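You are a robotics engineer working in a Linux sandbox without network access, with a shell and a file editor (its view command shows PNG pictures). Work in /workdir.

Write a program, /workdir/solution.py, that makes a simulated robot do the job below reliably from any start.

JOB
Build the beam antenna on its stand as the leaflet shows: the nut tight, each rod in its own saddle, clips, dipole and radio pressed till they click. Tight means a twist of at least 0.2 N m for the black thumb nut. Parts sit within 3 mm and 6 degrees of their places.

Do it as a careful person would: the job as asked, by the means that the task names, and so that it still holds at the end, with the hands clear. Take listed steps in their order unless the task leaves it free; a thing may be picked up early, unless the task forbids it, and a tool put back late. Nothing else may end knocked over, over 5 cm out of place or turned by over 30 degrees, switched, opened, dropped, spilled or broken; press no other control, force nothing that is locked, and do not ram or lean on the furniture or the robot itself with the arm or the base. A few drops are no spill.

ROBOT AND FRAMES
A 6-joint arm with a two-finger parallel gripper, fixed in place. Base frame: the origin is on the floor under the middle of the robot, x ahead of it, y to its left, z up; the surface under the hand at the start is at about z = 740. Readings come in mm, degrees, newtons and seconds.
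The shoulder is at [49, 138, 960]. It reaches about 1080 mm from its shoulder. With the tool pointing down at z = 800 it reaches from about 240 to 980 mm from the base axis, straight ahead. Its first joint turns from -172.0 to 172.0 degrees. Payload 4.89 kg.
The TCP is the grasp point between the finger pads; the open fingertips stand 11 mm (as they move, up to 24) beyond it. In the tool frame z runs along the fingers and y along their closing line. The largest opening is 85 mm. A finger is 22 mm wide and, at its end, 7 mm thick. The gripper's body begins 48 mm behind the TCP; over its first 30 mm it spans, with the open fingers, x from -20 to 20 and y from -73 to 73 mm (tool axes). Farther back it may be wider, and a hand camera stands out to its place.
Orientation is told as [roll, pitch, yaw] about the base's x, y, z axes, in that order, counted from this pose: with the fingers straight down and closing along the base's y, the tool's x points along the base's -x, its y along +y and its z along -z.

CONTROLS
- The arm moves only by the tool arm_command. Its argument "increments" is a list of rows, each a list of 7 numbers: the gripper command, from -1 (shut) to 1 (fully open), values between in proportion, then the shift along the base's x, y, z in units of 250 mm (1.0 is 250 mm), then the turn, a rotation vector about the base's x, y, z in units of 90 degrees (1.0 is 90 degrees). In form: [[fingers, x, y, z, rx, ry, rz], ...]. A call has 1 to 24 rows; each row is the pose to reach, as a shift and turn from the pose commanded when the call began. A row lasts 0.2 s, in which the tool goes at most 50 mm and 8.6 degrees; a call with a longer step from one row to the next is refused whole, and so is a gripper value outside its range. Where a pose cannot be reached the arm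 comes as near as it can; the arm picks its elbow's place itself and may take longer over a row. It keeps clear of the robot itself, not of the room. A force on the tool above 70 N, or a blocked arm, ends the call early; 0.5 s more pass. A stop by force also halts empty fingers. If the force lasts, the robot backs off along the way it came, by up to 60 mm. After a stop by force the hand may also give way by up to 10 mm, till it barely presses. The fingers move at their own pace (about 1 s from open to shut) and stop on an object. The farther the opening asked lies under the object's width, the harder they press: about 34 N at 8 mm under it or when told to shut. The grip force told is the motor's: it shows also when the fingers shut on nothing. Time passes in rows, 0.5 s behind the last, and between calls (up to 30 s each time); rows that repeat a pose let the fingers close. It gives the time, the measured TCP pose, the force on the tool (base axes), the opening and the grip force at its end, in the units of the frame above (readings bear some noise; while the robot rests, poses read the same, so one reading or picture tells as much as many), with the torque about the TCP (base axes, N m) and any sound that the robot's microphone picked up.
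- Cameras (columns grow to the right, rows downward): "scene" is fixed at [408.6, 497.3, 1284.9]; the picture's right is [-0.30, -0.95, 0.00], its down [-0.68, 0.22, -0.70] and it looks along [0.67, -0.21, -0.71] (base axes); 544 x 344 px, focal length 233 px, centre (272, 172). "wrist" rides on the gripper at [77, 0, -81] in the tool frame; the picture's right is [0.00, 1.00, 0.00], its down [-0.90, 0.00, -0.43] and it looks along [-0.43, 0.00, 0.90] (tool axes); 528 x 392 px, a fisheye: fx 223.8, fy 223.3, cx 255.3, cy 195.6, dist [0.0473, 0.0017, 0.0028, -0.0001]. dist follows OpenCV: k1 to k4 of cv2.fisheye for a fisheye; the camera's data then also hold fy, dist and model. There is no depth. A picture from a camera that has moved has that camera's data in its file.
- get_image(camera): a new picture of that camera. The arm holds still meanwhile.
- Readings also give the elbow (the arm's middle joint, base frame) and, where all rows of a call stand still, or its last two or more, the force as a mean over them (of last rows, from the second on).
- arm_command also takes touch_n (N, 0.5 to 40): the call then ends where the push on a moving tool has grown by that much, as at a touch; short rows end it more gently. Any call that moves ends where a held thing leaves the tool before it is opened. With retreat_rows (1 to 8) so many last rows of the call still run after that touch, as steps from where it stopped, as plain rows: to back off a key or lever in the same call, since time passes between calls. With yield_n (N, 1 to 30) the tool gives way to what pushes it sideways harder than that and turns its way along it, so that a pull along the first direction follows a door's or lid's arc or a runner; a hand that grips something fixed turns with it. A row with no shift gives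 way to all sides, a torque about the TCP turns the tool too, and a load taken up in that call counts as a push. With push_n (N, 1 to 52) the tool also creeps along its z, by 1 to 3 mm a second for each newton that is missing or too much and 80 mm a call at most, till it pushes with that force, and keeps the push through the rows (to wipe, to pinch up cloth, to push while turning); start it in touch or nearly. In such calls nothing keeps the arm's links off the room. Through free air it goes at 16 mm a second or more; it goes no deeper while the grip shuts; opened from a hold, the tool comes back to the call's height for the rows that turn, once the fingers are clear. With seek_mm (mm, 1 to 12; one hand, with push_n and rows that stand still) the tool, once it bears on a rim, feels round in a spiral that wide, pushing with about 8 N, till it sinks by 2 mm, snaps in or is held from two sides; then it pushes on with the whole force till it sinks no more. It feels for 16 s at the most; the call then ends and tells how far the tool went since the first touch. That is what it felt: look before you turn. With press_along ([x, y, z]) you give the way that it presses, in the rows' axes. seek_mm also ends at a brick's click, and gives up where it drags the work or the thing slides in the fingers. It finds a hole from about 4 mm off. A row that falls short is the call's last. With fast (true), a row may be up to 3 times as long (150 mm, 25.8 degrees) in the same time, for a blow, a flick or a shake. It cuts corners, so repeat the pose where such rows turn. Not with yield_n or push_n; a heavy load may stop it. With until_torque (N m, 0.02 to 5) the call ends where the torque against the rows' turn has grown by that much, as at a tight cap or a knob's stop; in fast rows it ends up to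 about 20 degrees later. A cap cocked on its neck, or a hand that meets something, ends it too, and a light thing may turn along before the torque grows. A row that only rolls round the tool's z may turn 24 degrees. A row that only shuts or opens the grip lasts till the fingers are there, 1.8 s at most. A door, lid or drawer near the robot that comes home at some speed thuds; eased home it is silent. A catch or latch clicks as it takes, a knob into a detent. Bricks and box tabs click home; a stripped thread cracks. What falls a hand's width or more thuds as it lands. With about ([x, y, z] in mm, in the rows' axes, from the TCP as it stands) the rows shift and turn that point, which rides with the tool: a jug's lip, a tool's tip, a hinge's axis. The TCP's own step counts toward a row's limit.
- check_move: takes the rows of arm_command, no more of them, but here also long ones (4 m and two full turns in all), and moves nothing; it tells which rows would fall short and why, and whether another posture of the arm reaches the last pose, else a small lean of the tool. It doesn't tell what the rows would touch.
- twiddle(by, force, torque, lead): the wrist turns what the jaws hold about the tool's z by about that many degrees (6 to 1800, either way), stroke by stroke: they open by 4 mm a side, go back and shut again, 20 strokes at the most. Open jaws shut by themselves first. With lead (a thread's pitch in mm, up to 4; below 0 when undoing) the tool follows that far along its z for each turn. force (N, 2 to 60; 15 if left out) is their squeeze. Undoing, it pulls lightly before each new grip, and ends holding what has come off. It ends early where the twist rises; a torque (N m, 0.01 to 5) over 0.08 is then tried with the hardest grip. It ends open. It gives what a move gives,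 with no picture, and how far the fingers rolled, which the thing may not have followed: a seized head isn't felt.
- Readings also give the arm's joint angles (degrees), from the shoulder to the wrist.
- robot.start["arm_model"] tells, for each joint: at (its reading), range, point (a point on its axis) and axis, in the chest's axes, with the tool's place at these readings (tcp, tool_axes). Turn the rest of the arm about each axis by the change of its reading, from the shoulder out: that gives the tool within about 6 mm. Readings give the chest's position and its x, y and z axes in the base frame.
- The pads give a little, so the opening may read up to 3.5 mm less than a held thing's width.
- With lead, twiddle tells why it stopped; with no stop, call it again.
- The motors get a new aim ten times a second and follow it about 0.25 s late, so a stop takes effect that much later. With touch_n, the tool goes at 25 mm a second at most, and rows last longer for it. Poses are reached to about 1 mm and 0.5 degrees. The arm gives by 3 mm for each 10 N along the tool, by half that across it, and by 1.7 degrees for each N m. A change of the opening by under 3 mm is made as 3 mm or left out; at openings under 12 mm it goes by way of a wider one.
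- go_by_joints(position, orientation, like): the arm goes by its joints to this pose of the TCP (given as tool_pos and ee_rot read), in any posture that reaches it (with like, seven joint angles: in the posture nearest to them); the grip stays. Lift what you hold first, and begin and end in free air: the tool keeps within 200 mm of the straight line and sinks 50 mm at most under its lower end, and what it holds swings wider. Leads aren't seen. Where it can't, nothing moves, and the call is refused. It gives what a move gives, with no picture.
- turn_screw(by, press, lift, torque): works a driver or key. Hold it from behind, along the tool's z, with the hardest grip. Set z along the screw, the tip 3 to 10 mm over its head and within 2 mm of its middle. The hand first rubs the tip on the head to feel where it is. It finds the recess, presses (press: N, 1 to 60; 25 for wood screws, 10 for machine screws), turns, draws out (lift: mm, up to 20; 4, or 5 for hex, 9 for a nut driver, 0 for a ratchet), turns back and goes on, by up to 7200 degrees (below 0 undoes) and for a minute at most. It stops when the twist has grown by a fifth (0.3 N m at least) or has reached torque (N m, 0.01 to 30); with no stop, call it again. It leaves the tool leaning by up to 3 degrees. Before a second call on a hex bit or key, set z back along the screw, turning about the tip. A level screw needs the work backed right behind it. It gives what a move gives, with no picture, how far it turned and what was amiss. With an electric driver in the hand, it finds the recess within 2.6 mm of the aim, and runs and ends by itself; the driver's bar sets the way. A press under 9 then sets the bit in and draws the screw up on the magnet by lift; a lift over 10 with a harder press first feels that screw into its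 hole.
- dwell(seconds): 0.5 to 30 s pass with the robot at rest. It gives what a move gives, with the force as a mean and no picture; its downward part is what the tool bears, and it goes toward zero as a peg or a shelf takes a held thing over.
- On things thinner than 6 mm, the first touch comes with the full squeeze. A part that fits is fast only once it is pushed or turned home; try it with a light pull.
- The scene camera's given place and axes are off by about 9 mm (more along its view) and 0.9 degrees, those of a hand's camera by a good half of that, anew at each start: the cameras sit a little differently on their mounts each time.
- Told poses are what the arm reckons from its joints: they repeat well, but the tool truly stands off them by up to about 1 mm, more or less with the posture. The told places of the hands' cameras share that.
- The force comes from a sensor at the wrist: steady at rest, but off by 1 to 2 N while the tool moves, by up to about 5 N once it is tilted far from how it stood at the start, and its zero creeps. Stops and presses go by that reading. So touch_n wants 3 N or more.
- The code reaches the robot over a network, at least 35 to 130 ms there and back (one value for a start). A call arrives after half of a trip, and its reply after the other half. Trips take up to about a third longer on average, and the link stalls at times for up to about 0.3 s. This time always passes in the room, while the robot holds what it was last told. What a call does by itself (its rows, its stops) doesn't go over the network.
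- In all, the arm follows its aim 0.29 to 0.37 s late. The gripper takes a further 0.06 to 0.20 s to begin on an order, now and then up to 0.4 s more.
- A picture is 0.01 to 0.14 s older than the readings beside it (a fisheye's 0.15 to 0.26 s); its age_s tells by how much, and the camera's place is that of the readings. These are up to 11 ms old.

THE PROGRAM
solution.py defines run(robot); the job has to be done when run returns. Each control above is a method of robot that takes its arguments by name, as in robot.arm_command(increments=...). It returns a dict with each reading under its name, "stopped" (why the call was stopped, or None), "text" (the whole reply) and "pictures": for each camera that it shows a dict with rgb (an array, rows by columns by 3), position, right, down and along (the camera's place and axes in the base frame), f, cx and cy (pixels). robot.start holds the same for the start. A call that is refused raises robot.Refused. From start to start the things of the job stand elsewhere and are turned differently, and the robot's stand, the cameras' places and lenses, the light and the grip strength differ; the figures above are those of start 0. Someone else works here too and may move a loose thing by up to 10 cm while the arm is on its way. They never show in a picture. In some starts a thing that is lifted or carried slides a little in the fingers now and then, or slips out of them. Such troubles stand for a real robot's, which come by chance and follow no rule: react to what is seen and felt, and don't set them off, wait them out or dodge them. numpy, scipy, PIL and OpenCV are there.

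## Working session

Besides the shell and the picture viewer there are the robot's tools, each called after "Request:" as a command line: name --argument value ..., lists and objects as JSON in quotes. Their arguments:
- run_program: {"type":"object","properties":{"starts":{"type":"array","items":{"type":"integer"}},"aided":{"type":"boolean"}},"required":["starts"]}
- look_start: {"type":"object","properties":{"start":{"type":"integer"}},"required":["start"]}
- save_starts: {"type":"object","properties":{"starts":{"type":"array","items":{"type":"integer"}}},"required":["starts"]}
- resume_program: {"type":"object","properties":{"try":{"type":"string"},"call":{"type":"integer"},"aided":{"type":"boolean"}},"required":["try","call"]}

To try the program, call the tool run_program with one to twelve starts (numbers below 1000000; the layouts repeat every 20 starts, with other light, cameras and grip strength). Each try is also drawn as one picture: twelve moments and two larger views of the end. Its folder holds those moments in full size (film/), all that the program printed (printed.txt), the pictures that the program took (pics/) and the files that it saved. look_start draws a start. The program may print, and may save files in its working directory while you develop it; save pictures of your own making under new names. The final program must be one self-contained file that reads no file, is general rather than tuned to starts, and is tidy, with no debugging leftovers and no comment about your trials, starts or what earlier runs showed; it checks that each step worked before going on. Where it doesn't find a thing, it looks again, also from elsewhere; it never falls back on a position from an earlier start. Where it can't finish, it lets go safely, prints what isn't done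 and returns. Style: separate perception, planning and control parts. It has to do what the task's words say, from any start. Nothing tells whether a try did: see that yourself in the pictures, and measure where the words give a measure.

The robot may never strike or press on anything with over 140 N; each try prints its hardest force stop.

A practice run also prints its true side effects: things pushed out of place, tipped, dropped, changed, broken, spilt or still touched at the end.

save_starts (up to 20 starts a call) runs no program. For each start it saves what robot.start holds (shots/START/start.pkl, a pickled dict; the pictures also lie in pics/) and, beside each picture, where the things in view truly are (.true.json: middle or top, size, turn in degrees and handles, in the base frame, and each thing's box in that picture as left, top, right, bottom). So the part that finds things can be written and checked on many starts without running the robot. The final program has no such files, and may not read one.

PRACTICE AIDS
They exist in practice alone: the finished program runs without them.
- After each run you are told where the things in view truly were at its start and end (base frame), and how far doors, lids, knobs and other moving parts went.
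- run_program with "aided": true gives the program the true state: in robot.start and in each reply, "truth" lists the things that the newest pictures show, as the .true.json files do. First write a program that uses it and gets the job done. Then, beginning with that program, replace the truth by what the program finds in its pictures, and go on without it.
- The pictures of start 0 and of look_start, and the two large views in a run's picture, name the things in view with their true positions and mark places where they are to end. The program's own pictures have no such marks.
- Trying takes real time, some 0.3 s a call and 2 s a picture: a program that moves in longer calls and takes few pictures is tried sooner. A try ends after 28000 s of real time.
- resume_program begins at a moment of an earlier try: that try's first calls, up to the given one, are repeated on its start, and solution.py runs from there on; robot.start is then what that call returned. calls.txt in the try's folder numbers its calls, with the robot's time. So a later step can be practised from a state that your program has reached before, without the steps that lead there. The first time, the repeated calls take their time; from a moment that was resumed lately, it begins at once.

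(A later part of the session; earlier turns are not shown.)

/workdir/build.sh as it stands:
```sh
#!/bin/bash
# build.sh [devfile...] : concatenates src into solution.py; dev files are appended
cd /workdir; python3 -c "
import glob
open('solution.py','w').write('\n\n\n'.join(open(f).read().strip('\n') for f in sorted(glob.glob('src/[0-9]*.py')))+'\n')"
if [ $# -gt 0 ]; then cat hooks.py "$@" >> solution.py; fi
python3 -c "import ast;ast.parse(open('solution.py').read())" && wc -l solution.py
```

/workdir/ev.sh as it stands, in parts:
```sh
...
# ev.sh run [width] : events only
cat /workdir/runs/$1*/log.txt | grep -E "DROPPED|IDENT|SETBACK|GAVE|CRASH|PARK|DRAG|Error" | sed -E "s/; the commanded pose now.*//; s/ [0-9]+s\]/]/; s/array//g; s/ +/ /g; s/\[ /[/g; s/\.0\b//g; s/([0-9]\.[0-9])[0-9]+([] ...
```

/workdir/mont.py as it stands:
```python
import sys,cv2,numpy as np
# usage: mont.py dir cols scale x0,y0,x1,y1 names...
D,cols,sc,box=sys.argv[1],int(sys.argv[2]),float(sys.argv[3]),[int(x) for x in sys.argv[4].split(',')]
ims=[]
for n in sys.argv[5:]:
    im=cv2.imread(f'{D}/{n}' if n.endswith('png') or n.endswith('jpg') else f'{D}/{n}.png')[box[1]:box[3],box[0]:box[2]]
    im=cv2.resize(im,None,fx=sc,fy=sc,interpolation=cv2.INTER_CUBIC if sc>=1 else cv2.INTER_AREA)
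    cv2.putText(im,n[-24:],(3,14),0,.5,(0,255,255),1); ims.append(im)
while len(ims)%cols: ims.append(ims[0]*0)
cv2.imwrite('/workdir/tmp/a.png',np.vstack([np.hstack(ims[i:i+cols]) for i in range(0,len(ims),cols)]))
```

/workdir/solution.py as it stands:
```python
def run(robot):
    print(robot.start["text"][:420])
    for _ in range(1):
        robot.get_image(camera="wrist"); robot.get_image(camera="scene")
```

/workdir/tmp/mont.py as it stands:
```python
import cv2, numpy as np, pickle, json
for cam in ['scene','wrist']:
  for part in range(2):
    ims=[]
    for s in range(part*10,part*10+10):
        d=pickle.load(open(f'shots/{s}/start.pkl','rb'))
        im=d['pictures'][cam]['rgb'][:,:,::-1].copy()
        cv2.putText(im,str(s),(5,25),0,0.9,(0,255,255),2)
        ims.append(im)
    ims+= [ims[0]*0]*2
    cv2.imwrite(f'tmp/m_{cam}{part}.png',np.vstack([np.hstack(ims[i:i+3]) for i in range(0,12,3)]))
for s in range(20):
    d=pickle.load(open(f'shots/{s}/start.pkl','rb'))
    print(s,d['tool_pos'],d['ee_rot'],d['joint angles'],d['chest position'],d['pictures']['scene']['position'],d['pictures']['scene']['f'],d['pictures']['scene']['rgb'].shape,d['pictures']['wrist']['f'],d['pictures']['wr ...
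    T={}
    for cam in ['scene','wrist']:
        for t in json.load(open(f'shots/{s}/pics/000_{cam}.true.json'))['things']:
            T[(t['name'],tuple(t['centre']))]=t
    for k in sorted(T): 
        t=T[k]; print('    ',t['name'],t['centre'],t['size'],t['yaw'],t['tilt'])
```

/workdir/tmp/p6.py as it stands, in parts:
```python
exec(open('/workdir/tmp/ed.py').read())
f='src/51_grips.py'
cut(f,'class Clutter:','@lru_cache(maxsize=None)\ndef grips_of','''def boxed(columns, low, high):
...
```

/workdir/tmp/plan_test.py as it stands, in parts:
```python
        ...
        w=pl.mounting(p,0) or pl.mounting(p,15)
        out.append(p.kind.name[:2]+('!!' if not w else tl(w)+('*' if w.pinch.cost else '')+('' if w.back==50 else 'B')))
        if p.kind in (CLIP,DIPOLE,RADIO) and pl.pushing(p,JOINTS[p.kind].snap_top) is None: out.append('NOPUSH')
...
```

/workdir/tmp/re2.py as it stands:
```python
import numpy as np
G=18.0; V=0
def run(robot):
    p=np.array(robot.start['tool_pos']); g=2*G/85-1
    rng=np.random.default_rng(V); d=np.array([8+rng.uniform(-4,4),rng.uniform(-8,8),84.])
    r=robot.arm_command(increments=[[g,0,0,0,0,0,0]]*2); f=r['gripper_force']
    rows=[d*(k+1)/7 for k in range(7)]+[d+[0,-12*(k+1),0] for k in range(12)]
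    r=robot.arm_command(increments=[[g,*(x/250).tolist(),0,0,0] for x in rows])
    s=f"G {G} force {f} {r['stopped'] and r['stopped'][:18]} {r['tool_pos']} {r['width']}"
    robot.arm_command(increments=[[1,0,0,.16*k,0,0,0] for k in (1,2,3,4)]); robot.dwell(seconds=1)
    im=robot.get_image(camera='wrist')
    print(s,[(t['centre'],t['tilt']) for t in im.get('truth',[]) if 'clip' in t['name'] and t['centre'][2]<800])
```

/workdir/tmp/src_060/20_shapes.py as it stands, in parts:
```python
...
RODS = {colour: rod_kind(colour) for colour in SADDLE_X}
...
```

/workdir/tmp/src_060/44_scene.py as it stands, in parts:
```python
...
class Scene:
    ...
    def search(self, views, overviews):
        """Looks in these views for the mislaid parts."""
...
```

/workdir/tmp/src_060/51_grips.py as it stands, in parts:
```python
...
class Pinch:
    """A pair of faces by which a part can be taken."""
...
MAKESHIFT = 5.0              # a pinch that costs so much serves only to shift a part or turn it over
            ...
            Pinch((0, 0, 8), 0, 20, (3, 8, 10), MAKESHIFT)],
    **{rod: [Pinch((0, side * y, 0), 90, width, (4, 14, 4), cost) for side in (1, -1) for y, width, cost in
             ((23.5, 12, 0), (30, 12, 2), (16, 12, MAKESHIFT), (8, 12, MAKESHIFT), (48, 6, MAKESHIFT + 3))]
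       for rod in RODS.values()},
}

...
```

Request:
resume_program --try "060_start429" --call 177

```text
start 429: the program ran to its end; ended at 395 s after 2 calls; force stops 0; side effects: none; picture: runs/062_start429/film.png
truly, at the start (base frame, mm): antenna boom middle [876.0, 433.0, 755.0], turned -82.0 degrees; red antenna rod middle [717.0, 181.0, 759.0], turned -79.0 degrees; yellow antenna rod middle [696.0, 287.0, 759.0], turned -79.0 degrees; green antenna rod middle [724.0, 145.0, 759.0], turned -79.0 degrees; blue antenna rod middle [703.0, 251.0, 759.0], turned -79.0 degrees; purple antenna rod middle [710.0, 216.0, 759.0], turned -79.0 degrees; black thumb nut middle [779.0, 349.0, 747.0], turned -157.0 degrees; orange rod clip middle [708.0, 551.0, 747.0], turned -96.0 degrees; orange rod clip middle [649.0, 543.0, 747.0], turned -94.0 degrees; orange rod clip middle [696.0, 368.0, 747.0], turned -107.0 degrees; orange rod clip middle [617.0, 479.0, 747.0], turned -92.0 degrees; orange rod clip middle [657.0, 393.0, 747.0], turned -94.0 degrees; white dipole block middle [801.0, 13.0, 750.0], turned 151.0 degrees; teal link radio middle [919.0, 90.0, 773.0], turned -79.0 degrees; rod rest middle [710.0, 216.0, 750.0], turned -79.0 degrees
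truly, at the end (base frame, mm): antenna boom middle [770.0, 440.0, 809.0], turned -90.0 degrees; red antenna rod middle [755.0, 591.0, 810.0], turned -83.0 degrees; yellow antenna rod middle [854.0, 172.0, 746.0], turned -34.0 degrees; green antenna rod middle [724.0, 146.0, 759.0], turned -79.0 degrees; blue antenna rod middle [703.0, 251.0, 759.0], turned -79.0 degrees; purple antenna rod middle [710.0, 216.0, 759.0], turned -79.0 degrees; black thumb nut middle [770.0, 440.0, 816.0], turned 60.0 degrees; orange rod clip middle [629.0, 604.0, 747.0], turned -142.0 degrees; orange rod clip middle [649.0, 543.0, 747.0], turned -94.0 degrees; orange rod clip middle [758.0, 92.0, 747.0], turned 164.0 degrees; orange rod clip middle [617.0, 479.0, 747.0], turned -92.0 degrees; orange rod clip middle [657.0, 393.0, 747.0], turned -94.0 degrees; white dipole block middle [801.0, 13.0, 750.0], turned 151.0 degrees; teal link radio middle [919.0, 90.0, 773.0], turned -79.0 degrees; rod rest middle [710.0, 216.0, 750.0], turned -79.0 degrees; leaflet middle [1119.0, 341.0, 873.0], turned -98.0 degrees
time: 395.2
tool_pos: [740.4, 590.6, 836.7]
ee_rot: [0.2, -14.7, -0.6]
contact_force: [0.8, 1.5, -0.7]
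torque: [-0.19, 0.09, -0.07]
width: 2.8
gripper_force: 0.1
joint angles: [34.6, 61.2, 0.0, 45.9, 119.2, 98.2, 34.3]
elbow: [362.1, 217.0, 1165.0]
joints allow a turn about the tool's z of: [140.0, -210.0]
chest position: [0.0, -0.0, 959.9]
chest axes: [[1.0, 0.0, 0.0], [0.0, 1.0, 0.0], [0.0, 0.0, 1.0]]
stopped in ro
```

```bash
cd /workdir/runs && ls 062_start429/pics | tail -4; python3 ../mont.py . 2 2.2 130,90,400,330 060_start429/pics/211_wrist 062_start429/pics/$(ls 062_start429/pics | grep wrist.png | tail -1); ls 044_start309 | head -8; grep -n -B22 -A3 "red rod slipped" 044_start309/log.txt | sed -E "s/; the commanded pose now.*//; s/ +/ /g" | cut -c1-230 | head -40
```

```text
215_wrist.json
215_wrist.png
216_scene.json
216_scene.png
calls.txt
film
film.png
log.txt
pics
printed.txt
solution.py
state_165.txt
187-[159 v24 17s] arm_com 6 [770.4 439.6 838.7 -51.4 0.22] F [-1.2 -1.1 0.3] T [-0.02 0.04 -0.04] w 26.0 t 341.5
188-[160 v24 17s] arm_com 4 {'until_torque': 0.08} [770.4 439.4 838.6 -55.6 0.14] F [0.4 0.1 0.2] T [0.05 0. 0.01] w 26.5 t 342.4 stopped in row 2: the torque grew by the amount asked; the commanded pose is now the measured one
189-[161 v24 17s] arm_com 4 [770.5 439.4 838.6 -51.7 0.14] F [ 0.5 -0.1 0. ] T [ 0.04 -0.01 -0.04] w 26.0 t 345.0
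190-[162 v24 17s] twiddle 0 {'by': 76.0, 'lead': 1.0, 'force': 25, 'torque': 0.4} [770.5 439.3 838.6 -57.6 0.1] F [0.2 0.1 0. ] T [-0.02 0.02 -0.02] w 39.3 t 357.9 fingers rolled: 0.0 strokes: 2 stopped: the twist at the wrist ros
191-[163 v24 17s] arm_com 1 [770.5 439.3 838.6 -57.6 0.1] F [ 0.4 -0.3 0. ] T [0.03 0.06 0. ] w 34.0 t 359.1
192-[164 v24 17s] arm_com 6 [770.3 439.2 888.5 -57.6 0.1] F [ 0.4 0.1 -0.6] T [-0.01 0.04 -0.01] w 34.0 t 360.9
193-[165 v25 17s] seated nut True [ 0.28 0.02 -0.06 0. -0. 0. ] 1.00/64
194-[165 v25 17s] boom now [769.51 440.52 794.71 -89.54 0. ] 0.95/178
195-[165 v25 17s] MOUNT red rod [716.78 181.47 759.69 101.4 0. ]
196-[165 v25 17s] way (0, -23.5, 0) 90 open 21.0 back 50.0 [687.9 175.65 781.96 11.4 15. ] > [738.85 590.28 837.68 0.46 15. ]
197-[166 v25 17s] arm_com 1 [770.3 439.2 888.4 -57.6 0.1] F [ 0.2 0.2 -0.3] T [-0.02 0.02 -0.01] w 21.2 t 362.8
198-[167 v25 17s] arm_com 16 [674.6 173.5 830.1 11.47 15. ] F [ 1.1 -0.3 -0.9] T [0.02 0.12 0.02] w 21.2 t 366.7
199-[168 v26 17s] refit True [716.67 181.18 759.7 -78.48 0. ] was [716.78 181.47 759.69 -78.6 0. ] 1.00/163
200-[169 v26 17s] arm_com 14 {'touch_n': 5.0} [687.9 175.7 782.3 11.47 15. ] F [ 0.8 0.2 -0.6] T [-0.04 0.07 0. ] w 21.2 t 370.2
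201-[170 v26 17s] arm_com 1 [687.9 175.7 782.4 11.47 15. ] F [ 1. -0.1 -0.5] T [-0.01 0.09 0.01] w 11.5 t 371.5
202-[171 v26 17s] arm_com 5 {'touch_n': 12} [683.9 174.5 797.6 11.47 14.9 ] F [ 0.9 -0.2 -1.4] T [0.01 0.08 0.02] w 11.5 t 373.2
203-[172 v26 17s] arm_com 5 [675. 172.3 830.5 11.47 14.9 ] F [ 0.7 -0.2 -1.7] T [ 0.02 0.04 -0.01] w 11.5 t 374.9
204-[173 v26 18s] arm_com 17 [739. 590.7 861.7 0.43 15. ] F [ 0.9 0.1 -1.1] T [-0.03 0.09 -0.01] w 11.5 t 379.2
205-[174 v27 18s] held [ 0.15 -0.27 0.04 0.02 0.02 -0.11] 0.97/222
206-[174 v27 18s] sighted [ 0.45 0.1 -0.47] 0.11 0.97/164
207-[175 v27 18s] arm_com 4 [739.8 590.2 852.5 0.83 15. ] F [ 1.2 0.1 -0.9] T [-0.03 0.14 -0.01] w 11.5 t 380.9
208-[176 v27 18s] arm_com 9 {'touch_n': 4} [739.5 589.9 836.9 0.83 15. ] F [ 0.9 0. -0.9] T [-0.04 0.08 -0.02] w 2.3 t 383.6 stopped in row 9: the force on the tool changed by as much as was asked
209:[176 v27 18s] SETBACK the red rod slipped out
210-[177 v27 18s] arm_com 1 [739.4 590.1 837.3 0.83 15. ] F [ 0.8 -0.1 -0.6] T [-0.01 0.07 -0.01] w 2.3 t 384.5
211-[177 v27 18s] HUNT red rod [739.4 590.1]
212-[178 v27 18s] arm_com 18 [756.5 540.7 930.7 76.2 0.1] F [0.2 0. 0.1] T [0. 0.04 0. ] w 2.1 t 388.8
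```

View /workdir/tmp/a.png

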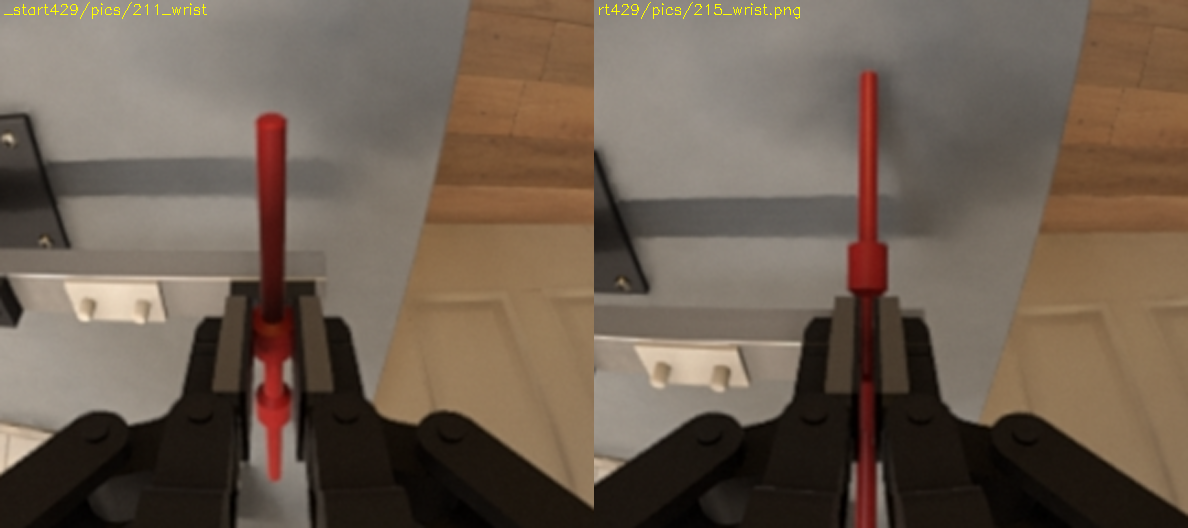

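```bash
cd /workdir && python3 - <<'EOF'
import glob,re,numpy as np,collections
rows=[];out=collections.Counter();n=collections.Counter()
for f in sorted(glob.glob('runs/*/log.txt')):
    r=int(f.split('/')[1][:3])
    if r<14: continue
    t=open(f).read()
    if 'DROPPED' in t: continue
    part=None
    for l in t.split('\n'):
        m=re.search(r'\] (MOUNT|PARK) (\w+ rod|\w+)',l)
        if m: part=m.group(2).split()[-1]
        if '] way' in l: n[part]+=1
        m=re.search(r'\] held \[(.*?)\] (\S+)',l)
        if m:
            v=np.array(m.group(1).split(),float)
            if np.linalg.norm(v[:3])>1.6 or np.linalg.norm(v[3:])>3: rows.append((f.split('/')[1],part,v.round(1).tolist(),m.group(2)))
        if 'SETBACK' in l and re.search('left the tool|slipped|come up',l): out[part]+=1; rows.append((f.split('/')[1],part,l.split('SETBACK')[1][:50]))
print(n,out)
for r in rows: print(*r)
EOF
```

```text
Counter({'clip': 337, 'rod': 224, 'dipole': 54, 'nut': 53, 'boom': 42, 'radio': 40, None: 13}) Counter({'rod': 5, 'clip': 4, 'nut': 2, 'radio': 1, 'dipole': 1})
015_start21 clip  stopped in row 4: the held thing left the tool; t
015_start21 rod  stopped in row 6: the held thing left the tool; t
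015_start29 clip [0.2, 0.1, -1.2, 0.0, 5.4, -0.1] 0.80/30
015_start29 rod  the red rod slipped out
015_start31 radio  stopped in row 15: the held thing left the tool; 
016_start23 None [0.0, 0.8, -1.5, -0.0, -0.2, -0.1] 0.69/44
016_start23 None [-0.9, -0.3, -1.6, -0.1, -0.0, 0.0] 1.00/53
023_start120 clip [0.6, -0.3, 2.4, -0.0, -10.3, 0.1] 0.85/39
023_start120 clip [-0.6, 0.1, -2.4, 0.0, 11.0, -0.0] 1.00/28
023_start120 clip [-0.3, -0.2, 3.1, 0.0, -6.8, 0.0] 0.93/42
023_start120 clip [-0.3, 0.1, -2.6, 0.0, 8.7, -0.1] 1.00/43
023_start120 clip [0.2, -0.1, 3.0, -0.0, -10.0, 0.0] 0.85/48
023_start120 clip [0.0, 0.1, -3.1, 0.0, 7.7, -0.0] 1.00/28
023_start122 rod  stopped in row 5: the held thing left the tool
023_start131 nut  the nut didn't come up
023_start131 clip  stopped in row 4: the held thing left the tool
023_start131 clip  stopped in row 7: the held thing left the tool
024_start132 nut  stopped in row 4: the held thing left the tool
024_start132 clip  stopped in row 7: the held thing left the tool
024_start133 rod [0.7, -1.2, 1.0, 0.2, -0.0, -0.1] 0.99/222
024_start133 clip [2.4, 0.5, 3.2, 0.0, -5.5, 0.1] 0.95/38
024_start134 rod  stopped in row 5: the held thing left the tool
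024_start143 clip [-2.0, 0.4, -1.4, 0.0, 6.9, 0.0] 0.77/31
044_start309 rod  the red rod slipped out
046_start312 radio [0.5, -0.0, -4.6, 0.1, 0.2, 0.0] 0.78/96
046_start315 dipole  stopped in row 9: the held thing left the tool
046_start315 dipole [-0.3, 0.4, -2.4, 0.3, -0.0, -0.1] 0.92/299
```

```bash
cd /workdir && sed -n 60,108p src/20_shapes.py; grep -h -c "" /dev/null; for r in 028 029 030 031 035 039 045 053 060; do cat runs/${r}_*/printed.txt 2>/dev/null | grep -E "left the|slipped|come up|slid|sit right" | sed -E 's/row [0-9]+/row N/' | sort | uniq -c | tr '\n' ';'; echo " <- $r $(ls -d runs/${r}_* 2>/dev/null | wc -l)"; done
```

```text
STAND = Kind("stand", [block((-44.7, 44.7), (-39.7, 39.7), (2.4, 5.6), 2, "dark"), post(0, 0, (5, 51), 10),
                       block((-25.8, 25.8), (-11.8, 11.8), (51, HEAD_Z + 0.3), look="dark"),
                       post(0, 0, (HEAD_Z, STUD_Z), 3)], "dark", 180, ())
BOOM = Kind("boom", boom_solids(), "dark", 360, (rest(0), rest(10, x=90), rest(10, x=-90)), 0.9)
NUT = Kind("nut", [post(0, 0, (3.7, 14.2), 13.8, "dark"), post(0, 0, (0, 3.7), 9, "dark")],
           "dark", 0, (rest(0), rest(14, y=90), rest(14, y=180)), 0.85)
RODS = {colour: rod_kind(colour) for colour in SADDLE_X}
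CLIP = Kind("clip", [block((-13.8, 13.8), (-7.85, 7.85), (0.5, 13), 2, "orange"),
                     disc(9, 0.5, 2, "dark"), disc(-9, 0.5, 2, "dark")],
            "orange", 180, (rest(0), rest(8, x=90), rest(14, y=90), rest(13, x=180)), 0.65)
DIPOLE = Kind("dipole", [block((-16.9, 16.9), (-13.9, 13.9), (0, DIPOLE_Z), 3, "plain"),
                         bar((14, 77.6), 11.3, 2.6, "brass"), bar((-77.6, -14), 11.3, 2.6, "brass"),
                         disc(0, DIPOLE_Z + 0.3, 5.3, "brass"), disc(10, 0, 2.8, "dark"), disc(-10, 0, 2.8, "dark")],
              "brass", 180, (rest(0), rest(17, y=90), rest(DIPOLE_Z, y=180)), 0.62)
RADIO = Kind("radio", [post(0, 0, (6.8, 39.3), 9.7, "teal"), post(0, 0, (4.8, 6.8), 9.8, "dark"),
                       post(0, 0, (0, 4.8), 9.7, "teal"), post(0, 0, (39.3, 42), 7.5),
                       disc(0, 42.2, 4.85, "dark"), post(0, 0, (-9, 0), 2.7)],
             "teal", 0, (rest(10, y=90),), 0.72, (HOLDER_Z,))
ROD_REST = [block((-85, 85), y, (0, z), look="wood") for y, z in (((-50, 50), 10), ((39, 47), 21), ((-47, -39), 21))]
HOLDER = [post(0, 0, (0, HOLDER_Z), 29, "wood")]

# The leaflet's order, with each part's seat on the boom.
SEATS = ([(BOOM, shift()), (NUT, shift(z=BAR_Z))]
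         + [(RODS[colour], shift(x, 0, GROOVE_Z + 2.7)) for colour, x in SADDLE_X.items()]
         + [(CLIP, shift(x, 0, SADDLE_Z - 1)) for x in SADDLE_X.values()]
         + [(DIPOLE, shift(PAD_X, 0, PAD_Z)), (RADIO, shift(PAD_X, 0, PAD_Z + DIPOLE_Z))])


def finger_length(opening):
    """How far the fingertips stand beyond the TCP; they swing back as they open."""
    return float(np.interp(opening, (0, 17, 30, 50, 70, 85), (24.6, 24.1, 23.3, 20.6, 15.9, 11.0)))


def hand_solids(opening, with_camera=True):
    """The hand in the tool frame."""
    tip, inner = finger_length(opening), opening / 2
    solids = [block((-20, 20), (-73, 73), (-78, -48)), post(0, 0, (-260, -72), 41)]
    for side in (1, -1):
        solids += [block((-11, 11), (side * inner, side * (inner + 7)), (tip - 38, tip)),
                   block((-8, 8), (side * (inner + 7), side * (inner + 15)), (tip - 38, tip - 4)),
                   block((-19, 19), (side * (inner + 3), side * (inner + 20)), (-48, tip - 36)),
                   block((-15, 15), (side * (inner + 15), side * min(inner + 42, 73)), (-48, tip - 41))]
    if with_camera:
        solids += [block((40, 100), (-25, 25), (-125, -68)), block((-64, -35), (-25, 25), (-140, -78))]
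    return solids


0
      2 Setback: stopped in row N: the held thing left the tool.; <- 028 12
      2 Setback: stopped in row N: the held thing left the tool.; <- 029 12
 <- 030 0
 <- 031 0
      4 Setback: stopped in row N: the held thing left the tool.;      1 Setback: the blue rod didn't come up.; <- 035 12
      2 Setback: stopped in row N: the held thing left the tool.;      1 Setback: the red rod didn't come up.;      1 Setback: the yellow rod didn't come up.; <- 039 12
      4 Setback: stopped in row N: the held thing left the tool.;      1 Setback: the green rod didn't come up.;      1 Setback: the red rod slipped out.; <- 045 12
      8 Setback: stopped in row N: the held thing left the tool.;      1 Setback: the red rod didn't come up.;      1 Setback: the red rod slipped out.; <- 053 12
      2 Setback: stopped in row N: the held thing left the tool.;      1 Setback: the blue rod didn't come up.;      1 Setback: the red rod slipped out.; <- 060 12
```

```bash
cd /workdir && sed -e 's/G=18.0; V=0/G=18.0; V=1/' tmp/re2.py > solution.py
```

```text
(no output)
```

Request:
resume_program --try "060_start434" --call 264 --aided true

```text
start 434: the program ran to its end; ended at 583 s after 5 calls; force stops 0; side effects: none; picture: runs/063_start434/film.png
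truly, at the start (base frame, mm): antenna boom middle [866.0, 389.0, 755.0], turned -81.0 degrees; red antenna rod middle [691.0, 190.0, 759.0], turned -100.0 degrees; yellow antenna rod middle [710.0, 296.0, 759.0], turned -100.0 degrees; green antenna rod middle [685.0, 154.0, 759.0], turned -100.0 degrees; blue antenna rod middle [704.0, 261.0, 759.0], turned -100.0 degrees; purple antenna rod middle [698.0, 225.0, 759.0], turned -100.0 degrees; black thumb nut middle [670.0, 567.0, 747.0], turned 91.0 degrees; orange rod clip middle [573.0, 627.0, 747.0], turned -94.0 degrees; orange rod clip middle [623.0, 468.0, 747.0], turned -72.0 degrees; orange rod clip middle [642.0, 413.0, 747.0], turned -81.0 degrees; orange rod clip middle [579.0, 483.0, 747.0], turned -74.0 degrees; orange rod clip middle [622.0, 364.0, 747.0], turned -74.0 degrees; white dipole block middle [949.0, 29.0, 750.0], turned 159.0 degrees; teal link radio middle [842.0, 112.0, 773.0], turned -58.0 degrees
truly, at the end (base frame, mm): antenna boom middle [720.0, 440.0, 809.0], turned -90.0 degrees; red antenna rod middle [720.0, 590.0, 814.0], turned -90.0 degrees; yellow antenna rod middle [721.0, 481.0, 814.0], turned -90.0 degrees; green antenna rod middle [720.0, 398.0, 814.0], turned -90.0 degrees; blue antenna rod middle [720.0, 344.0, 814.0], turned -90.0 degrees; purple antenna rod middle [720.0, 291.0, 814.0], turned -90.0 degrees; black thumb nut middle [720.0, 440.0, 816.0], turned 7.0 degrees; orange rod clip middle [720.0, 480.0, 825.0], turned -90.0 degrees; orange rod clip middle [596.0, 556.0, 747.0], turned -162.0 degrees; orange rod clip middle [660.0, 91.0, 747.0], turned -170.0 degrees; orange rod clip middle [594.0, 324.0, 747.0], turned -92.0 degrees; white dipole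 block middle [949.0, 29.0, 750.0], turned 159.0 degrees; teal link radio middle [842.0, 112.0, 773.0], turned -58.0 degrees; rod rest middle [698.0, 225.0, 750.0], turned -100.0 degrees; plug stand middle [842.0, 112.0, 748.0], turned -58.0 degrees
G 18.0 force 25.9 None [587.1, 345.3, 867.4] 28.1 [([596.0, 556.0, 747.0], 0), ([660.0, 91.0, 747.0], 0), ([594.0, 324.0, 747.0], 0)]
```

```bash
cd /workdir && sed -e 's/G=18.0; V=0/G=18.0; V=2/' tmp/re2.py > solution.py
```

```text
(no output)
```

Request:
resume_program --try "060_start434" --call 264 --aided true

```text
start 434: the program ran to its end; ended at 583 s after 5 calls; force stops 0; side effects: none; picture: runs/064_start434/film.png
truly, at the start (base frame, mm): antenna boom middle [866.0, 389.0, 755.0], turned -81.0 degrees; red antenna rod middle [691.0, 190.0, 759.0], turned -100.0 degrees; yellow antenna rod middle [710.0, 296.0, 759.0], turned -100.0 degrees; green antenna rod middle [685.0, 154.0, 759.0], turned -100.0 degrees; blue antenna rod middle [704.0, 261.0, 759.0], turned -100.0 degrees; purple antenna rod middle [698.0, 225.0, 759.0], turned -100.0 degrees; black thumb nut middle [670.0, 567.0, 747.0], turned 91.0 degrees; orange rod clip middle [573.0, 627.0, 747.0], turned -94.0 degrees; orange rod clip middle [623.0, 468.0, 747.0], turned -72.0 degrees; orange rod clip middle [642.0, 413.0, 747.0], turned -81.0 degrees; orange rod clip middle [579.0, 483.0, 747.0], turned -74.0 degrees; orange rod clip middle [622.0, 364.0, 747.0], turned -74.0 degrees; white dipole block middle [949.0, 29.0, 750.0], turned 159.0 degrees; teal link radio middle [842.0, 112.0, 773.0], turned -58.0 degrees
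truly, at the end (base frame, mm): antenna boom middle [720.0, 440.0, 809.0], turned -90.0 degrees; red antenna rod middle [720.0, 590.0, 814.0], turned -90.0 degrees; yellow antenna rod middle [721.0, 481.0, 814.0], turned -90.0 degrees; green antenna rod middle [720.0, 398.0, 814.0], turned -90.0 degrees; blue antenna rod middle [720.0, 344.0, 814.0], turned -90.0 degrees; purple antenna rod middle [720.0, 291.0, 814.0], turned -90.0 degrees; black thumb nut middle [720.0, 440.0, 816.0], turned 7.0 degrees; orange rod clip middle [720.0, 480.0, 825.0], turned -90.0 degrees; orange rod clip middle [596.0, 556.0, 747.0], turned -162.0 degrees; orange rod clip middle [660.0, 91.0, 747.0], turned -170.0 degrees; orange rod clip middle [594.0, 328.0, 748.0], turned -120.0 degrees; white dipole block middle [949.0, 29.0, 750.0], turned 159.0 degrees; teal link radio middle [842.0, 112.0, 773.0], turned -58.0 degrees; rod rest middle [698.0, 225.0, 750.0], turned -100.0 degrees; plug stand middle [842.0, 112.0, 748.0], turned -58.0 degrees
G 18.0 force 25.9 None [585.1, 335.3, 866.7] 28.1 [([596.0, 556.0, 747.0], 0), ([660.0, 91.0, 747.0], 0), ([594.0, 328.0, 748.0], 90)]
```

```bash
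cd /workdir && sed -e 's/G=18.0; V=0/G=23.5; V=1/' tmp/re2.py > solution.py
```

```text
(no output)
```

Request:
resume_program --try "060_start434" --call 264 --aided true

```text
start 434: the program ran to its end; ended at 583 s after 5 calls; force stops 0; side effects: none; picture: runs/065_start434/film.png
truly, at the start (base frame, mm): antenna boom middle [866.0, 389.0, 755.0], turned -81.0 degrees; red antenna rod middle [691.0, 190.0, 759.0], turned -100.0 degrees; yellow antenna rod middle [710.0, 296.0, 759.0], turned -100.0 degrees; green antenna rod middle [685.0, 154.0, 759.0], turned -100.0 degrees; blue antenna rod middle [704.0, 261.0, 759.0], turned -100.0 degrees; purple antenna rod middle [698.0, 225.0, 759.0], turned -100.0 degrees; black thumb nut middle [670.0, 567.0, 747.0], turned 91.0 degrees; orange rod clip middle [573.0, 627.0, 747.0], turned -94.0 degrees; orange rod clip middle [623.0, 468.0, 747.0], turned -72.0 degrees; orange rod clip middle [642.0, 413.0, 747.0], turned -81.0 degrees; orange rod clip middle [579.0, 483.0, 747.0], turned -74.0 degrees; orange rod clip middle [622.0, 364.0, 747.0], turned -74.0 degrees; white dipole block middle [949.0, 29.0, 750.0], turned 159.0 degrees; teal link radio middle [842.0, 112.0, 773.0], turned -58.0 degrees
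truly, at the end (base frame, mm): antenna boom middle [720.0, 440.0, 809.0], turned -90.0 degrees; red antenna rod middle [720.0, 590.0, 814.0], turned -90.0 degrees; yellow antenna rod middle [721.0, 481.0, 814.0], turned -90.0 degrees; green antenna rod middle [720.0, 398.0, 814.0], turned -90.0 degrees; blue antenna rod middle [720.0, 344.0, 814.0], turned -90.0 degrees; purple antenna rod middle [720.0, 291.0, 814.0], turned -90.0 degrees; black thumb nut middle [720.0, 440.0, 816.0], turned 7.0 degrees; orange rod clip middle [720.0, 480.0, 825.0], turned -90.0 degrees; orange rod clip middle [596.0, 556.0, 747.0], turned -162.0 degrees; orange rod clip middle [660.0, 91.0, 747.0], turned -170.0 degrees; orange rod clip middle [586.0, 345.0, 747.0], turned -68.0 degrees; white dipole block middle [949.0, 29.0, 750.0], turned 159.0 degrees; teal link radio middle [842.0, 112.0, 773.0], turned -58.0 degrees; rod rest middle [698.0, 225.0, 750.0], turned -100.0 degrees; plug stand middle [842.0, 112.0, 748.0], turned -58.0 degrees
G 23.5 force 13.9 None [587.0, 345.3, 867.4] 28.1 [([596.0, 556.0, 747.0], 0), ([660.0, 91.0, 747.0], 0), ([586.0, 345.0, 747.0], 0)]
```

```bash
cd /workdir && sed -e 's/G=18.0; V=0/G=23.5; V=2/' tmp/re2.py > solution.py
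```

```text
(no output)
```

Request:
resume_program --try "060_start434" --call 264 --aided true

```text
start 434: the program ran to its end; ended at 583 s after 5 calls; force stops 0; side effects: none; picture: runs/066_start434/film.png
truly, at the start (base frame, mm): antenna boom middle [866.0, 389.0, 755.0], turned -81.0 degrees; red antenna rod middle [691.0, 190.0, 759.0], turned -100.0 degrees; yellow antenna rod middle [710.0, 296.0, 759.0], turned -100.0 degrees; green antenna rod middle [685.0, 154.0, 759.0], turned -100.0 degrees; blue antenna rod middle [704.0, 261.0, 759.0], turned -100.0 degrees; purple antenna rod middle [698.0, 225.0, 759.0], turned -100.0 degrees; black thumb nut middle [670.0, 567.0, 747.0], turned 91.0 degrees; orange rod clip middle [573.0, 627.0, 747.0], turned -94.0 degrees; orange rod clip middle [623.0, 468.0, 747.0], turned -72.0 degrees; orange rod clip middle [642.0, 413.0, 747.0], turned -81.0 degrees; orange rod clip middle [579.0, 483.0, 747.0], turned -74.0 degrees; orange rod clip middle [622.0, 364.0, 747.0], turned -74.0 degrees; white dipole block middle [949.0, 29.0, 750.0], turned 159.0 degrees; teal link radio middle [842.0, 112.0, 773.0], turned -58.0 degrees
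truly, at the end (base frame, mm): antenna boom middle [720.0, 440.0, 809.0], turned -90.0 degrees; red antenna rod middle [720.0, 590.0, 814.0], turned -90.0 degrees; yellow antenna rod middle [721.0, 481.0, 814.0], turned -90.0 degrees; green antenna rod middle [720.0, 398.0, 814.0], turned -90.0 degrees; blue antenna rod middle [720.0, 344.0, 814.0], turned -90.0 degrees; purple antenna rod middle [720.0, 291.0, 814.0], turned -90.0 degrees; black thumb nut middle [720.0, 440.0, 816.0], turned 7.0 degrees; orange rod clip middle [720.0, 480.0, 825.0], turned -90.0 degrees; orange rod clip middle [596.0, 556.0, 747.0], turned -162.0 degrees; orange rod clip middle [660.0, 91.0, 747.0], turned -170.0 degrees; orange rod clip middle [584.0, 335.0, 747.0], turned -67.0 degrees; white dipole block middle [949.0, 29.0, 750.0], turned 159.0 degrees; teal link radio middle [842.0, 112.0, 773.0], turned -58.0 degrees; rod rest middle [698.0, 225.0, 750.0], turned -100.0 degrees; plug stand middle [842.0, 112.0, 748.0], turned -58.0 degrees
G 23.5 force 13.9 None [584.8, 335.5, 867.2] 28.1 [([596.0, 556.0, 747.0], 0), ([660.0, 91.0, 747.0], 0), ([584.0, 335.0, 747.0], 0)]
```

```bash
cd /workdir && cat > solution.py <<'EOF'
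def run(robot):
    s=robot.start; g=2*s['width']/85-1; print(s['tool_pos'],s['width'])
    r=robot.arm_command(increments=[[g,0,0,-k/250,0,0,0] for k in range(1,21)],touch_n=3)
    print(r['stopped'] and r['stopped'][:30],r['tool_pos'],r['contact_force'],r['width'])
    robot.arm_command(increments=[[g,0,0,20/250,0,0,0]])
EOF
```

```text
(no output)
```

Request:
resume_program --try "053_start404" --call 48

```text
start 404: the program ran to its end; ended at 108 s after 2 calls; force stops 0; side effects: none; picture: runs/067_start404/film.png
truly, at the start (base frame, mm): antenna boom middle [841.0, 379.0, 755.0], turned -102.0 degrees; red antenna rod middle [626.0, 173.0, 759.0], turned -116.0 degrees; yellow antenna rod middle [673.0, 271.0, 759.0], turned -116.0 degrees; green antenna rod middle [611.0, 141.0, 759.0], turned -116.0 degrees; blue antenna rod middle [657.0, 238.0, 759.0], turned -116.0 degrees; purple antenna rod middle [642.0, 206.0, 759.0], turned -116.0 degrees; black thumb nut middle [706.0, 469.0, 747.0], turned -39.0 degrees; orange rod clip middle [543.0, 535.0, 747.0], turned -66.0 degrees; orange rod clip middle [578.0, 377.0, 747.0], turned -99.0 degrees; orange rod clip middle [637.0, 470.0, 747.0], turned -85.0 degrees; orange rod clip middle [544.0, 440.0, 747.0], turned -106.0 degrees; orange rod clip middle [513.0, 328.0, 747.0], turned -92.0 degrees; white dipole block middle [773.0, 36.0, 750.0], turned 9.0 degrees; teal link radio middle [910.0, 91.0, 773.0], turned -84.0 degrees; rod rest middle [642.0, 205.0, 750.0], turned -116.0 degrees; teal cell middle [805.0, -298.0, 755.0], turned -90.0 degrees
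truly, at the end (base frame, mm): antenna boom middle [841.0, 379.0, 755.0], turned -102.0 degrees; red antenna rod middle [626.0, 174.0, 759.0], turned -116.0 degrees; yellow antenna rod middle [834.0, 170.0, 746.0], turned -71.0 degrees; green antenna rod middle [611.0, 141.0, 759.0], turned -116.0 degrees; blue antenna rod middle [594.0, 74.0, 746.0], turned -116.0 degrees; purple antenna rod middle [642.0, 206.0, 759.0], turned -116.0 degrees; black thumb nut middle [706.0, 469.0, 747.0], turned -39.0 degrees; orange rod clip middle [543.0, 535.0, 747.0], turned -66.0 degrees; orange rod clip middle [578.0, 377.0, 747.0], turned -99.0 degrees; orange rod clip middle [637.0, 470.0, 747.0], turned -85.0 degrees; orange rod clip middle [544.0, 440.0, 747.0], turned -106.0 degrees; orange rod clip middle [513.0, 328.0, 747.0], turned -92.0 degrees; white dipole block middle [773.0, 36.0, 750.0], turned 9.0 degrees; teal link radio middle [910.0, 91.0, 773.0], turned -84.0 degrees; rod rest middle [642.0, 206.0, 750.0], turned -116.0 degrees; plug stand middle [910.0, 91.0, 748.0], turned -84.0 degrees
[663.7, 195.1, 780.3] 21.7
stopped in row 14: the force o [664.0, 195.1, 770.3] [-0.8, 0.7, -0.2] 21.7
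```

```bash
cd /workdir && grep -n "ROD_REST\b" src/*.py; python3 - <<'EOF'
def sub(f,a,b):
    s=open(f).read(); assert s.count(a)==1,(f,a,s.count(a)); open(f,'w').write(s.replace(a,b))
sub('src/51_grips.py','''    **{rod: [Pinch((0, side * y, 0), 90, width, (4, 14, 4), cost) for side in (1, -1) for y, width, cost in
             ((23.5, 12, 0), (30, 12, 2), (16, 12, MAKESHIFT), (8, 12, MAKESHIFT), (48, 6, MAKESHIFT + 3))]
       for rod in RODS.values()},
''','''    **{rod: [Pinch((0, side * y, 0), 90, width, (depth, 14, 4), cost) for side in (1, -1) for y, width, depth, cost in
             ((23.5, 12, 9, 0), (23.5, 12, 4, 1.5), (30, 12, 4, 3),
              (16, 12, 4, MAKESHIFT + 1), (8, 12, 4, MAKESHIFT + 1), (48, 6, 4, MAKESHIFT + 4))]
       for rod in RODS.values()},
''')
sub('src/20_shapes.py','(((-50, 50), 10), ((39, 47), 21)','(((-50, 50), 7), ((39, 47), 21)')
EOF
./build.sh; sed -i "s/('\*' if w.pinch.cost else '')/('*%.1f'%w.pinch.cost if w.pinch.cost else '')/" tmp/plan_test.py; (for g in "0 1 2 3 4 5 6 7 8 9" "10 11 12 13 14 15 16 17 18 19"; do timeout 550 python3 tmp/plan_test.py $g 2>&1 & done; wait) | sed -E 's/P:clip>[0-9]+L0 //g; s/cl\*2.0/cl/g' | cut -c1-220 | sort -n
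```

```text
src/20_shapes.py:80:ROD_REST = [block((-85, 85), y, (0, z), look="wood") for y, z in (((-50, 50), 10), ((39, 47), 21), ((-47, -39), 21))]
src/44_scene.py:180:            self.fixtures["rest"] = ROD_REST, upright(*middle, BENCH_Z, yaw_of(rods[0]))
2268 solution.py
0 P:dipo>224L0 bo nu re ye gr bl pu cl cl cl cl cl di ra 3s
1 bo nu re ye gr bl pu cl cl cl cl cl di ra 3s
2 P:yell>216L0 P:dipo>245L0 bo*2.0 nu re ye*3.0 gr bl pu cl cl cl cl cl di ra 3s
3 bo nu re ye gr bl pu cl cl cl cl cl di ra 3s
4 P:nut>80L0 P:yell>218L0 P:blue>218L0 P:purp>197L0 bo nu re ye*3.0 gr bl*3.0 pu*3.0 cl cl cl cl cl di ra 5s
5 P:dipo>318L0 bo nu re ye gr bl pu cl cl cl cl cl di ra 3s
6 bo nu re ye gr bl pu cl cl cl cl cl di ra 3s
7 P:dipo>179L0 bo nu re ye gr bl pu cl cl cl cl cl di ra 4s
8 P:yell>214L0 P:blue>237L0 bo nu re ye*3.0 gr bl*3.0 pu cl cl cl cl cl di ra 4s
9 P:nut>178L0 P:yell>261L0 bot15 nu ret15*1.5 ye*3.0 gr bl pu clt15 cl cl cl cl di ra 4s
10 P:nut>85L0 P:dipo>282L0 bot15 nu re ye gr bl pu cl cl cl cl cl di ra 4s
11 P:nut>103L0 bo nu re ye gr bl pu cl cl cl cl cl di ra 4s
12 P:nut>121L0 bo nu re ye gr bl pu cl cl cl cl cl di ra 3s
13 bo nu re ye gr bl pu cl cl cl cl cl di ra 3s
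14 P:yell>205L0 bo nu re ye*3.0 gr bl pu cl cl cl cl cl di ra 3s
15 bo nu re ye gr bl pu cl cl cl cl cl di ra 3s
16 bo nu re ye gr bl pu cl cl cl cl cl di ra 3s
17 bo nu re ye gr bl pu cl cl cl cl cl di ra 4s
18 bo nu re ye gr bl pu cl cl cl cl cl di ra 3s
19 P:dipo>316L0 bo nu re ye gr bl pu cl cl cl cl cl di ra 3s
```

```bash
cd /workdir && python3 - <<'EOF'
def sub(f,a,b):
    s=open(f).read(); assert s.count(a)==1,(f,a,s.count(a)); open(f,'w').write(s.replace(a,b))
sub('src/51_grips.py','((23.5, 12, 9, 0), (23.5, 12, 4, 1.5), (30, 12, 4, 3),','((24.5, 12, 9, 0), (24, 12, 4, 2), (30, 12, 4, 3.6),')
sub('src/51_grips.py','(16, 12, 4, MAKESHIFT + 1), (8, 12, 4, MAKESHIFT + 1), (48, 6, 4, MAKESHIFT + 4))]','(16, 12, 4, MAKESHIFT + 2), (8, 12, 4, MAKESHIFT + 2), (48, 6, 4, MAKESHIFT + 5))]')
EOF
./build.sh; (for g in "0 1 2 3 4 5 6 7 8 9" "10 11 12 13 14 15 16 17 18 19"; do timeout 550 python3 tmp/plan_test.py $g 2>&1 & done; wait) | sed -E 's/P:clip>[0-9]+L0 //g; s/cl\*2.0/cl/g; s/( cl)+ di ra//' | cut -c1-220 | sort -n; sed -n 170,241p src/44_scene.py
```

```text
2268 solution.py
0 P:dipo>224L0 bo nu re ye gr bl pu 3s
1 bo nu re ye gr bl pu 3s
2 P:yell>216L0 P:dipo>245L0 bo*2.0 nu re ye*2.0 gr bl pu 4s
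3 bo nu re ye gr bl pu 3s
4 P:nut>80L0 P:yell>218L0 P:blue>218L0 bo nu re ye*2.0 gr bl*2.0 pu 5s
5 P:dipo>318L0 bo nu re ye gr bl pu 3s
6 bo nu re ye gr bl pu 4s
7 P:dipo>179L0 bo nu re ye gr bl pu 4s
8 P:yell>214L0 P:blue>237L0 bo nu re ye*2.0 gr bl*2.0 pu 5s
9 P:nut>178L0 P:yell>261L0 bot15 nu ret15 ye*2.0 gr bl pu clt15 5s
10 P:nut>85L0 P:dipo>282L0 bot15 nu re ye gr bl pu 4s
11 P:nut>103L0 bo nu re ye gr bl pu 5s
12 P:nut>121L0 bo nu re ye gr bl pu 3s
13 bo nu re ye gr bl pu 3s
14 P:yell>205L0 bo nu re ye*2.0 gr bl pu 3s
15 bo nu re ye gr bl pu 3s
16 bo nu re ye gr bl pu 3s
17 bo nu re ye gr bl pu 4s
18 bo nu re ye gr bl pu 3s
19 P:dipo>316L0 bo nu re ye gr bl pu 4s
            least = 0.63 if distance(fit.pose, self.stand) < KIT_RADIUS else 0.82
            if fit.good(max(kind.proof - 0.1, least)) and self._vacant(kind, fit.pose):
                yield fit.pose

    def _note_fixtures(self):
        """The rod rest and the radio's holder are known by the parts that lie on them."""
        rods = [part.pose for part in self.parts if part.kind in RODS.values() and part.pose is not None
                and not part.mounted and part.pose[2, 3] > BENCH_Z + ROD_REST_Z - 4]
        if len(rods) == len(RODS):
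            middle = np.mean([pose[:2, 3] for pose in rods], axis=0)
            self.fixtures["rest"] = ROD_REST, upright(*middle, BENCH_Z, yaw_of(rods[0]))
        radio = self.parts[-1]
        if radio.pose is not None and not radio.mounted and radio.pose[2, 3] > BENCH_Z + HOLDER_Z - 3:
            self.fixtures["holder"] = HOLDER, upright(*radio.pose[:2, 3], BENCH_Z)

    def refit(self, views, part):
        """Makes sure that a loose part lies about where it was, unless it is hidden; notes its exact place."""
        screens = self.screens([part], part.pose[:3, 3])
        views = [view for view in views if seen_share(view, part.kind, part.pose, screens) > 0.35]
        if not views:
            return True
        fit = fit_lying(views, part.kind, part.pose, screens)
        there = (fit.good(0.6) and near(fit.pose, part.pose, 15.0, 45.0)
                 and max(colour_share(view, part.kind, fit.pose, screens) for view in views) >= 0.5)
        if there:
            part.pose = fit.pose
        return there

    def seated(self, views, part):
        """Whether the views show a part on its seat."""
        goal = self.goal(part)
        fit = refine_pose(views, part.kind.solids, part.pose, freedom_of(part.kind, SEATED),
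                          self.screens([part], goal[:3, 3], 250))
        return fit.good() and np.linalg.norm((fit.pose - goal)[:2, 3]) < 2.5

    def refit_boom(self, views):
        """The boom has some play on the stand: notes how it is turned."""
        screens = self.screens([self.boom], self.boom.pose[:3, 3], 250)
        fit = refine_pose(views, BOOM.solids, self.boom.pose, (0.5, 0.5, 0.1, 0, 0, 2), screens)
        if fit.good():
            self.boom.pose = fit.pose

    def sighted_goal(self, view, part, goal, held):
        """A goal as a view from right above it shows it, which takes out the arm's own errors."""
        screens = placed(part.kind.solids, view.tool @ held)
        if part is self.boom:
            solids, base = STAND.solids, self.stand
        else:
            solids, base = BOOM.solids, self.boom.pose
            screens += self.screens([part, self.boom], goal[:3, 3], 250)
        fit = refine_pose([view], solids, base, (1, 1, 0.3, 0, 0, 0.3), screens)
        return fit.pose @ inverse(base) @ goal if fit.good() else goal


SEATED = np.array([1.5, 1.5, 0.5, 0.0, 0.0, 2.0])
SNUG = np.array([0.8, 0.3, 0.8, 0.2, 0.3, 0.5])
SLID = np.array([6.0, 0.4, 4.0, 0.3, 12.0, 0.5])


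def fit_held(view, kind, held, others):
    """Fits a part between the fingers; held and the fit's pose are in the tool frame."""
    pads = shift(z=finger_length(view.opening) - 6)
    shape = inverse(pads) @ held
    solids, start = placed(kind.solids, shape), view.tool @ pads
    fit = refine_pose([view], solids, start, SNUG, others)
    if not fit.good(0.7):
        moved = search_pose([view], solids, start, (7, 0, 5, 0, 12, 0), others)
        slid = refine_pose([view], solids, moved, SLID, others, anchor=start)
        fit = slid if slid.share > fit.share + 0.2 else fit
    return Fit(inverse(view.tool) @ fit.pose @ shape, fit.share, fit.count)
```

```bash
cd /workdir && ./build.sh && cp solution.py tmp/cand_068.py; awk 'length>120' solution.py | wc -l
```

```text
2268 solution.py
0
```

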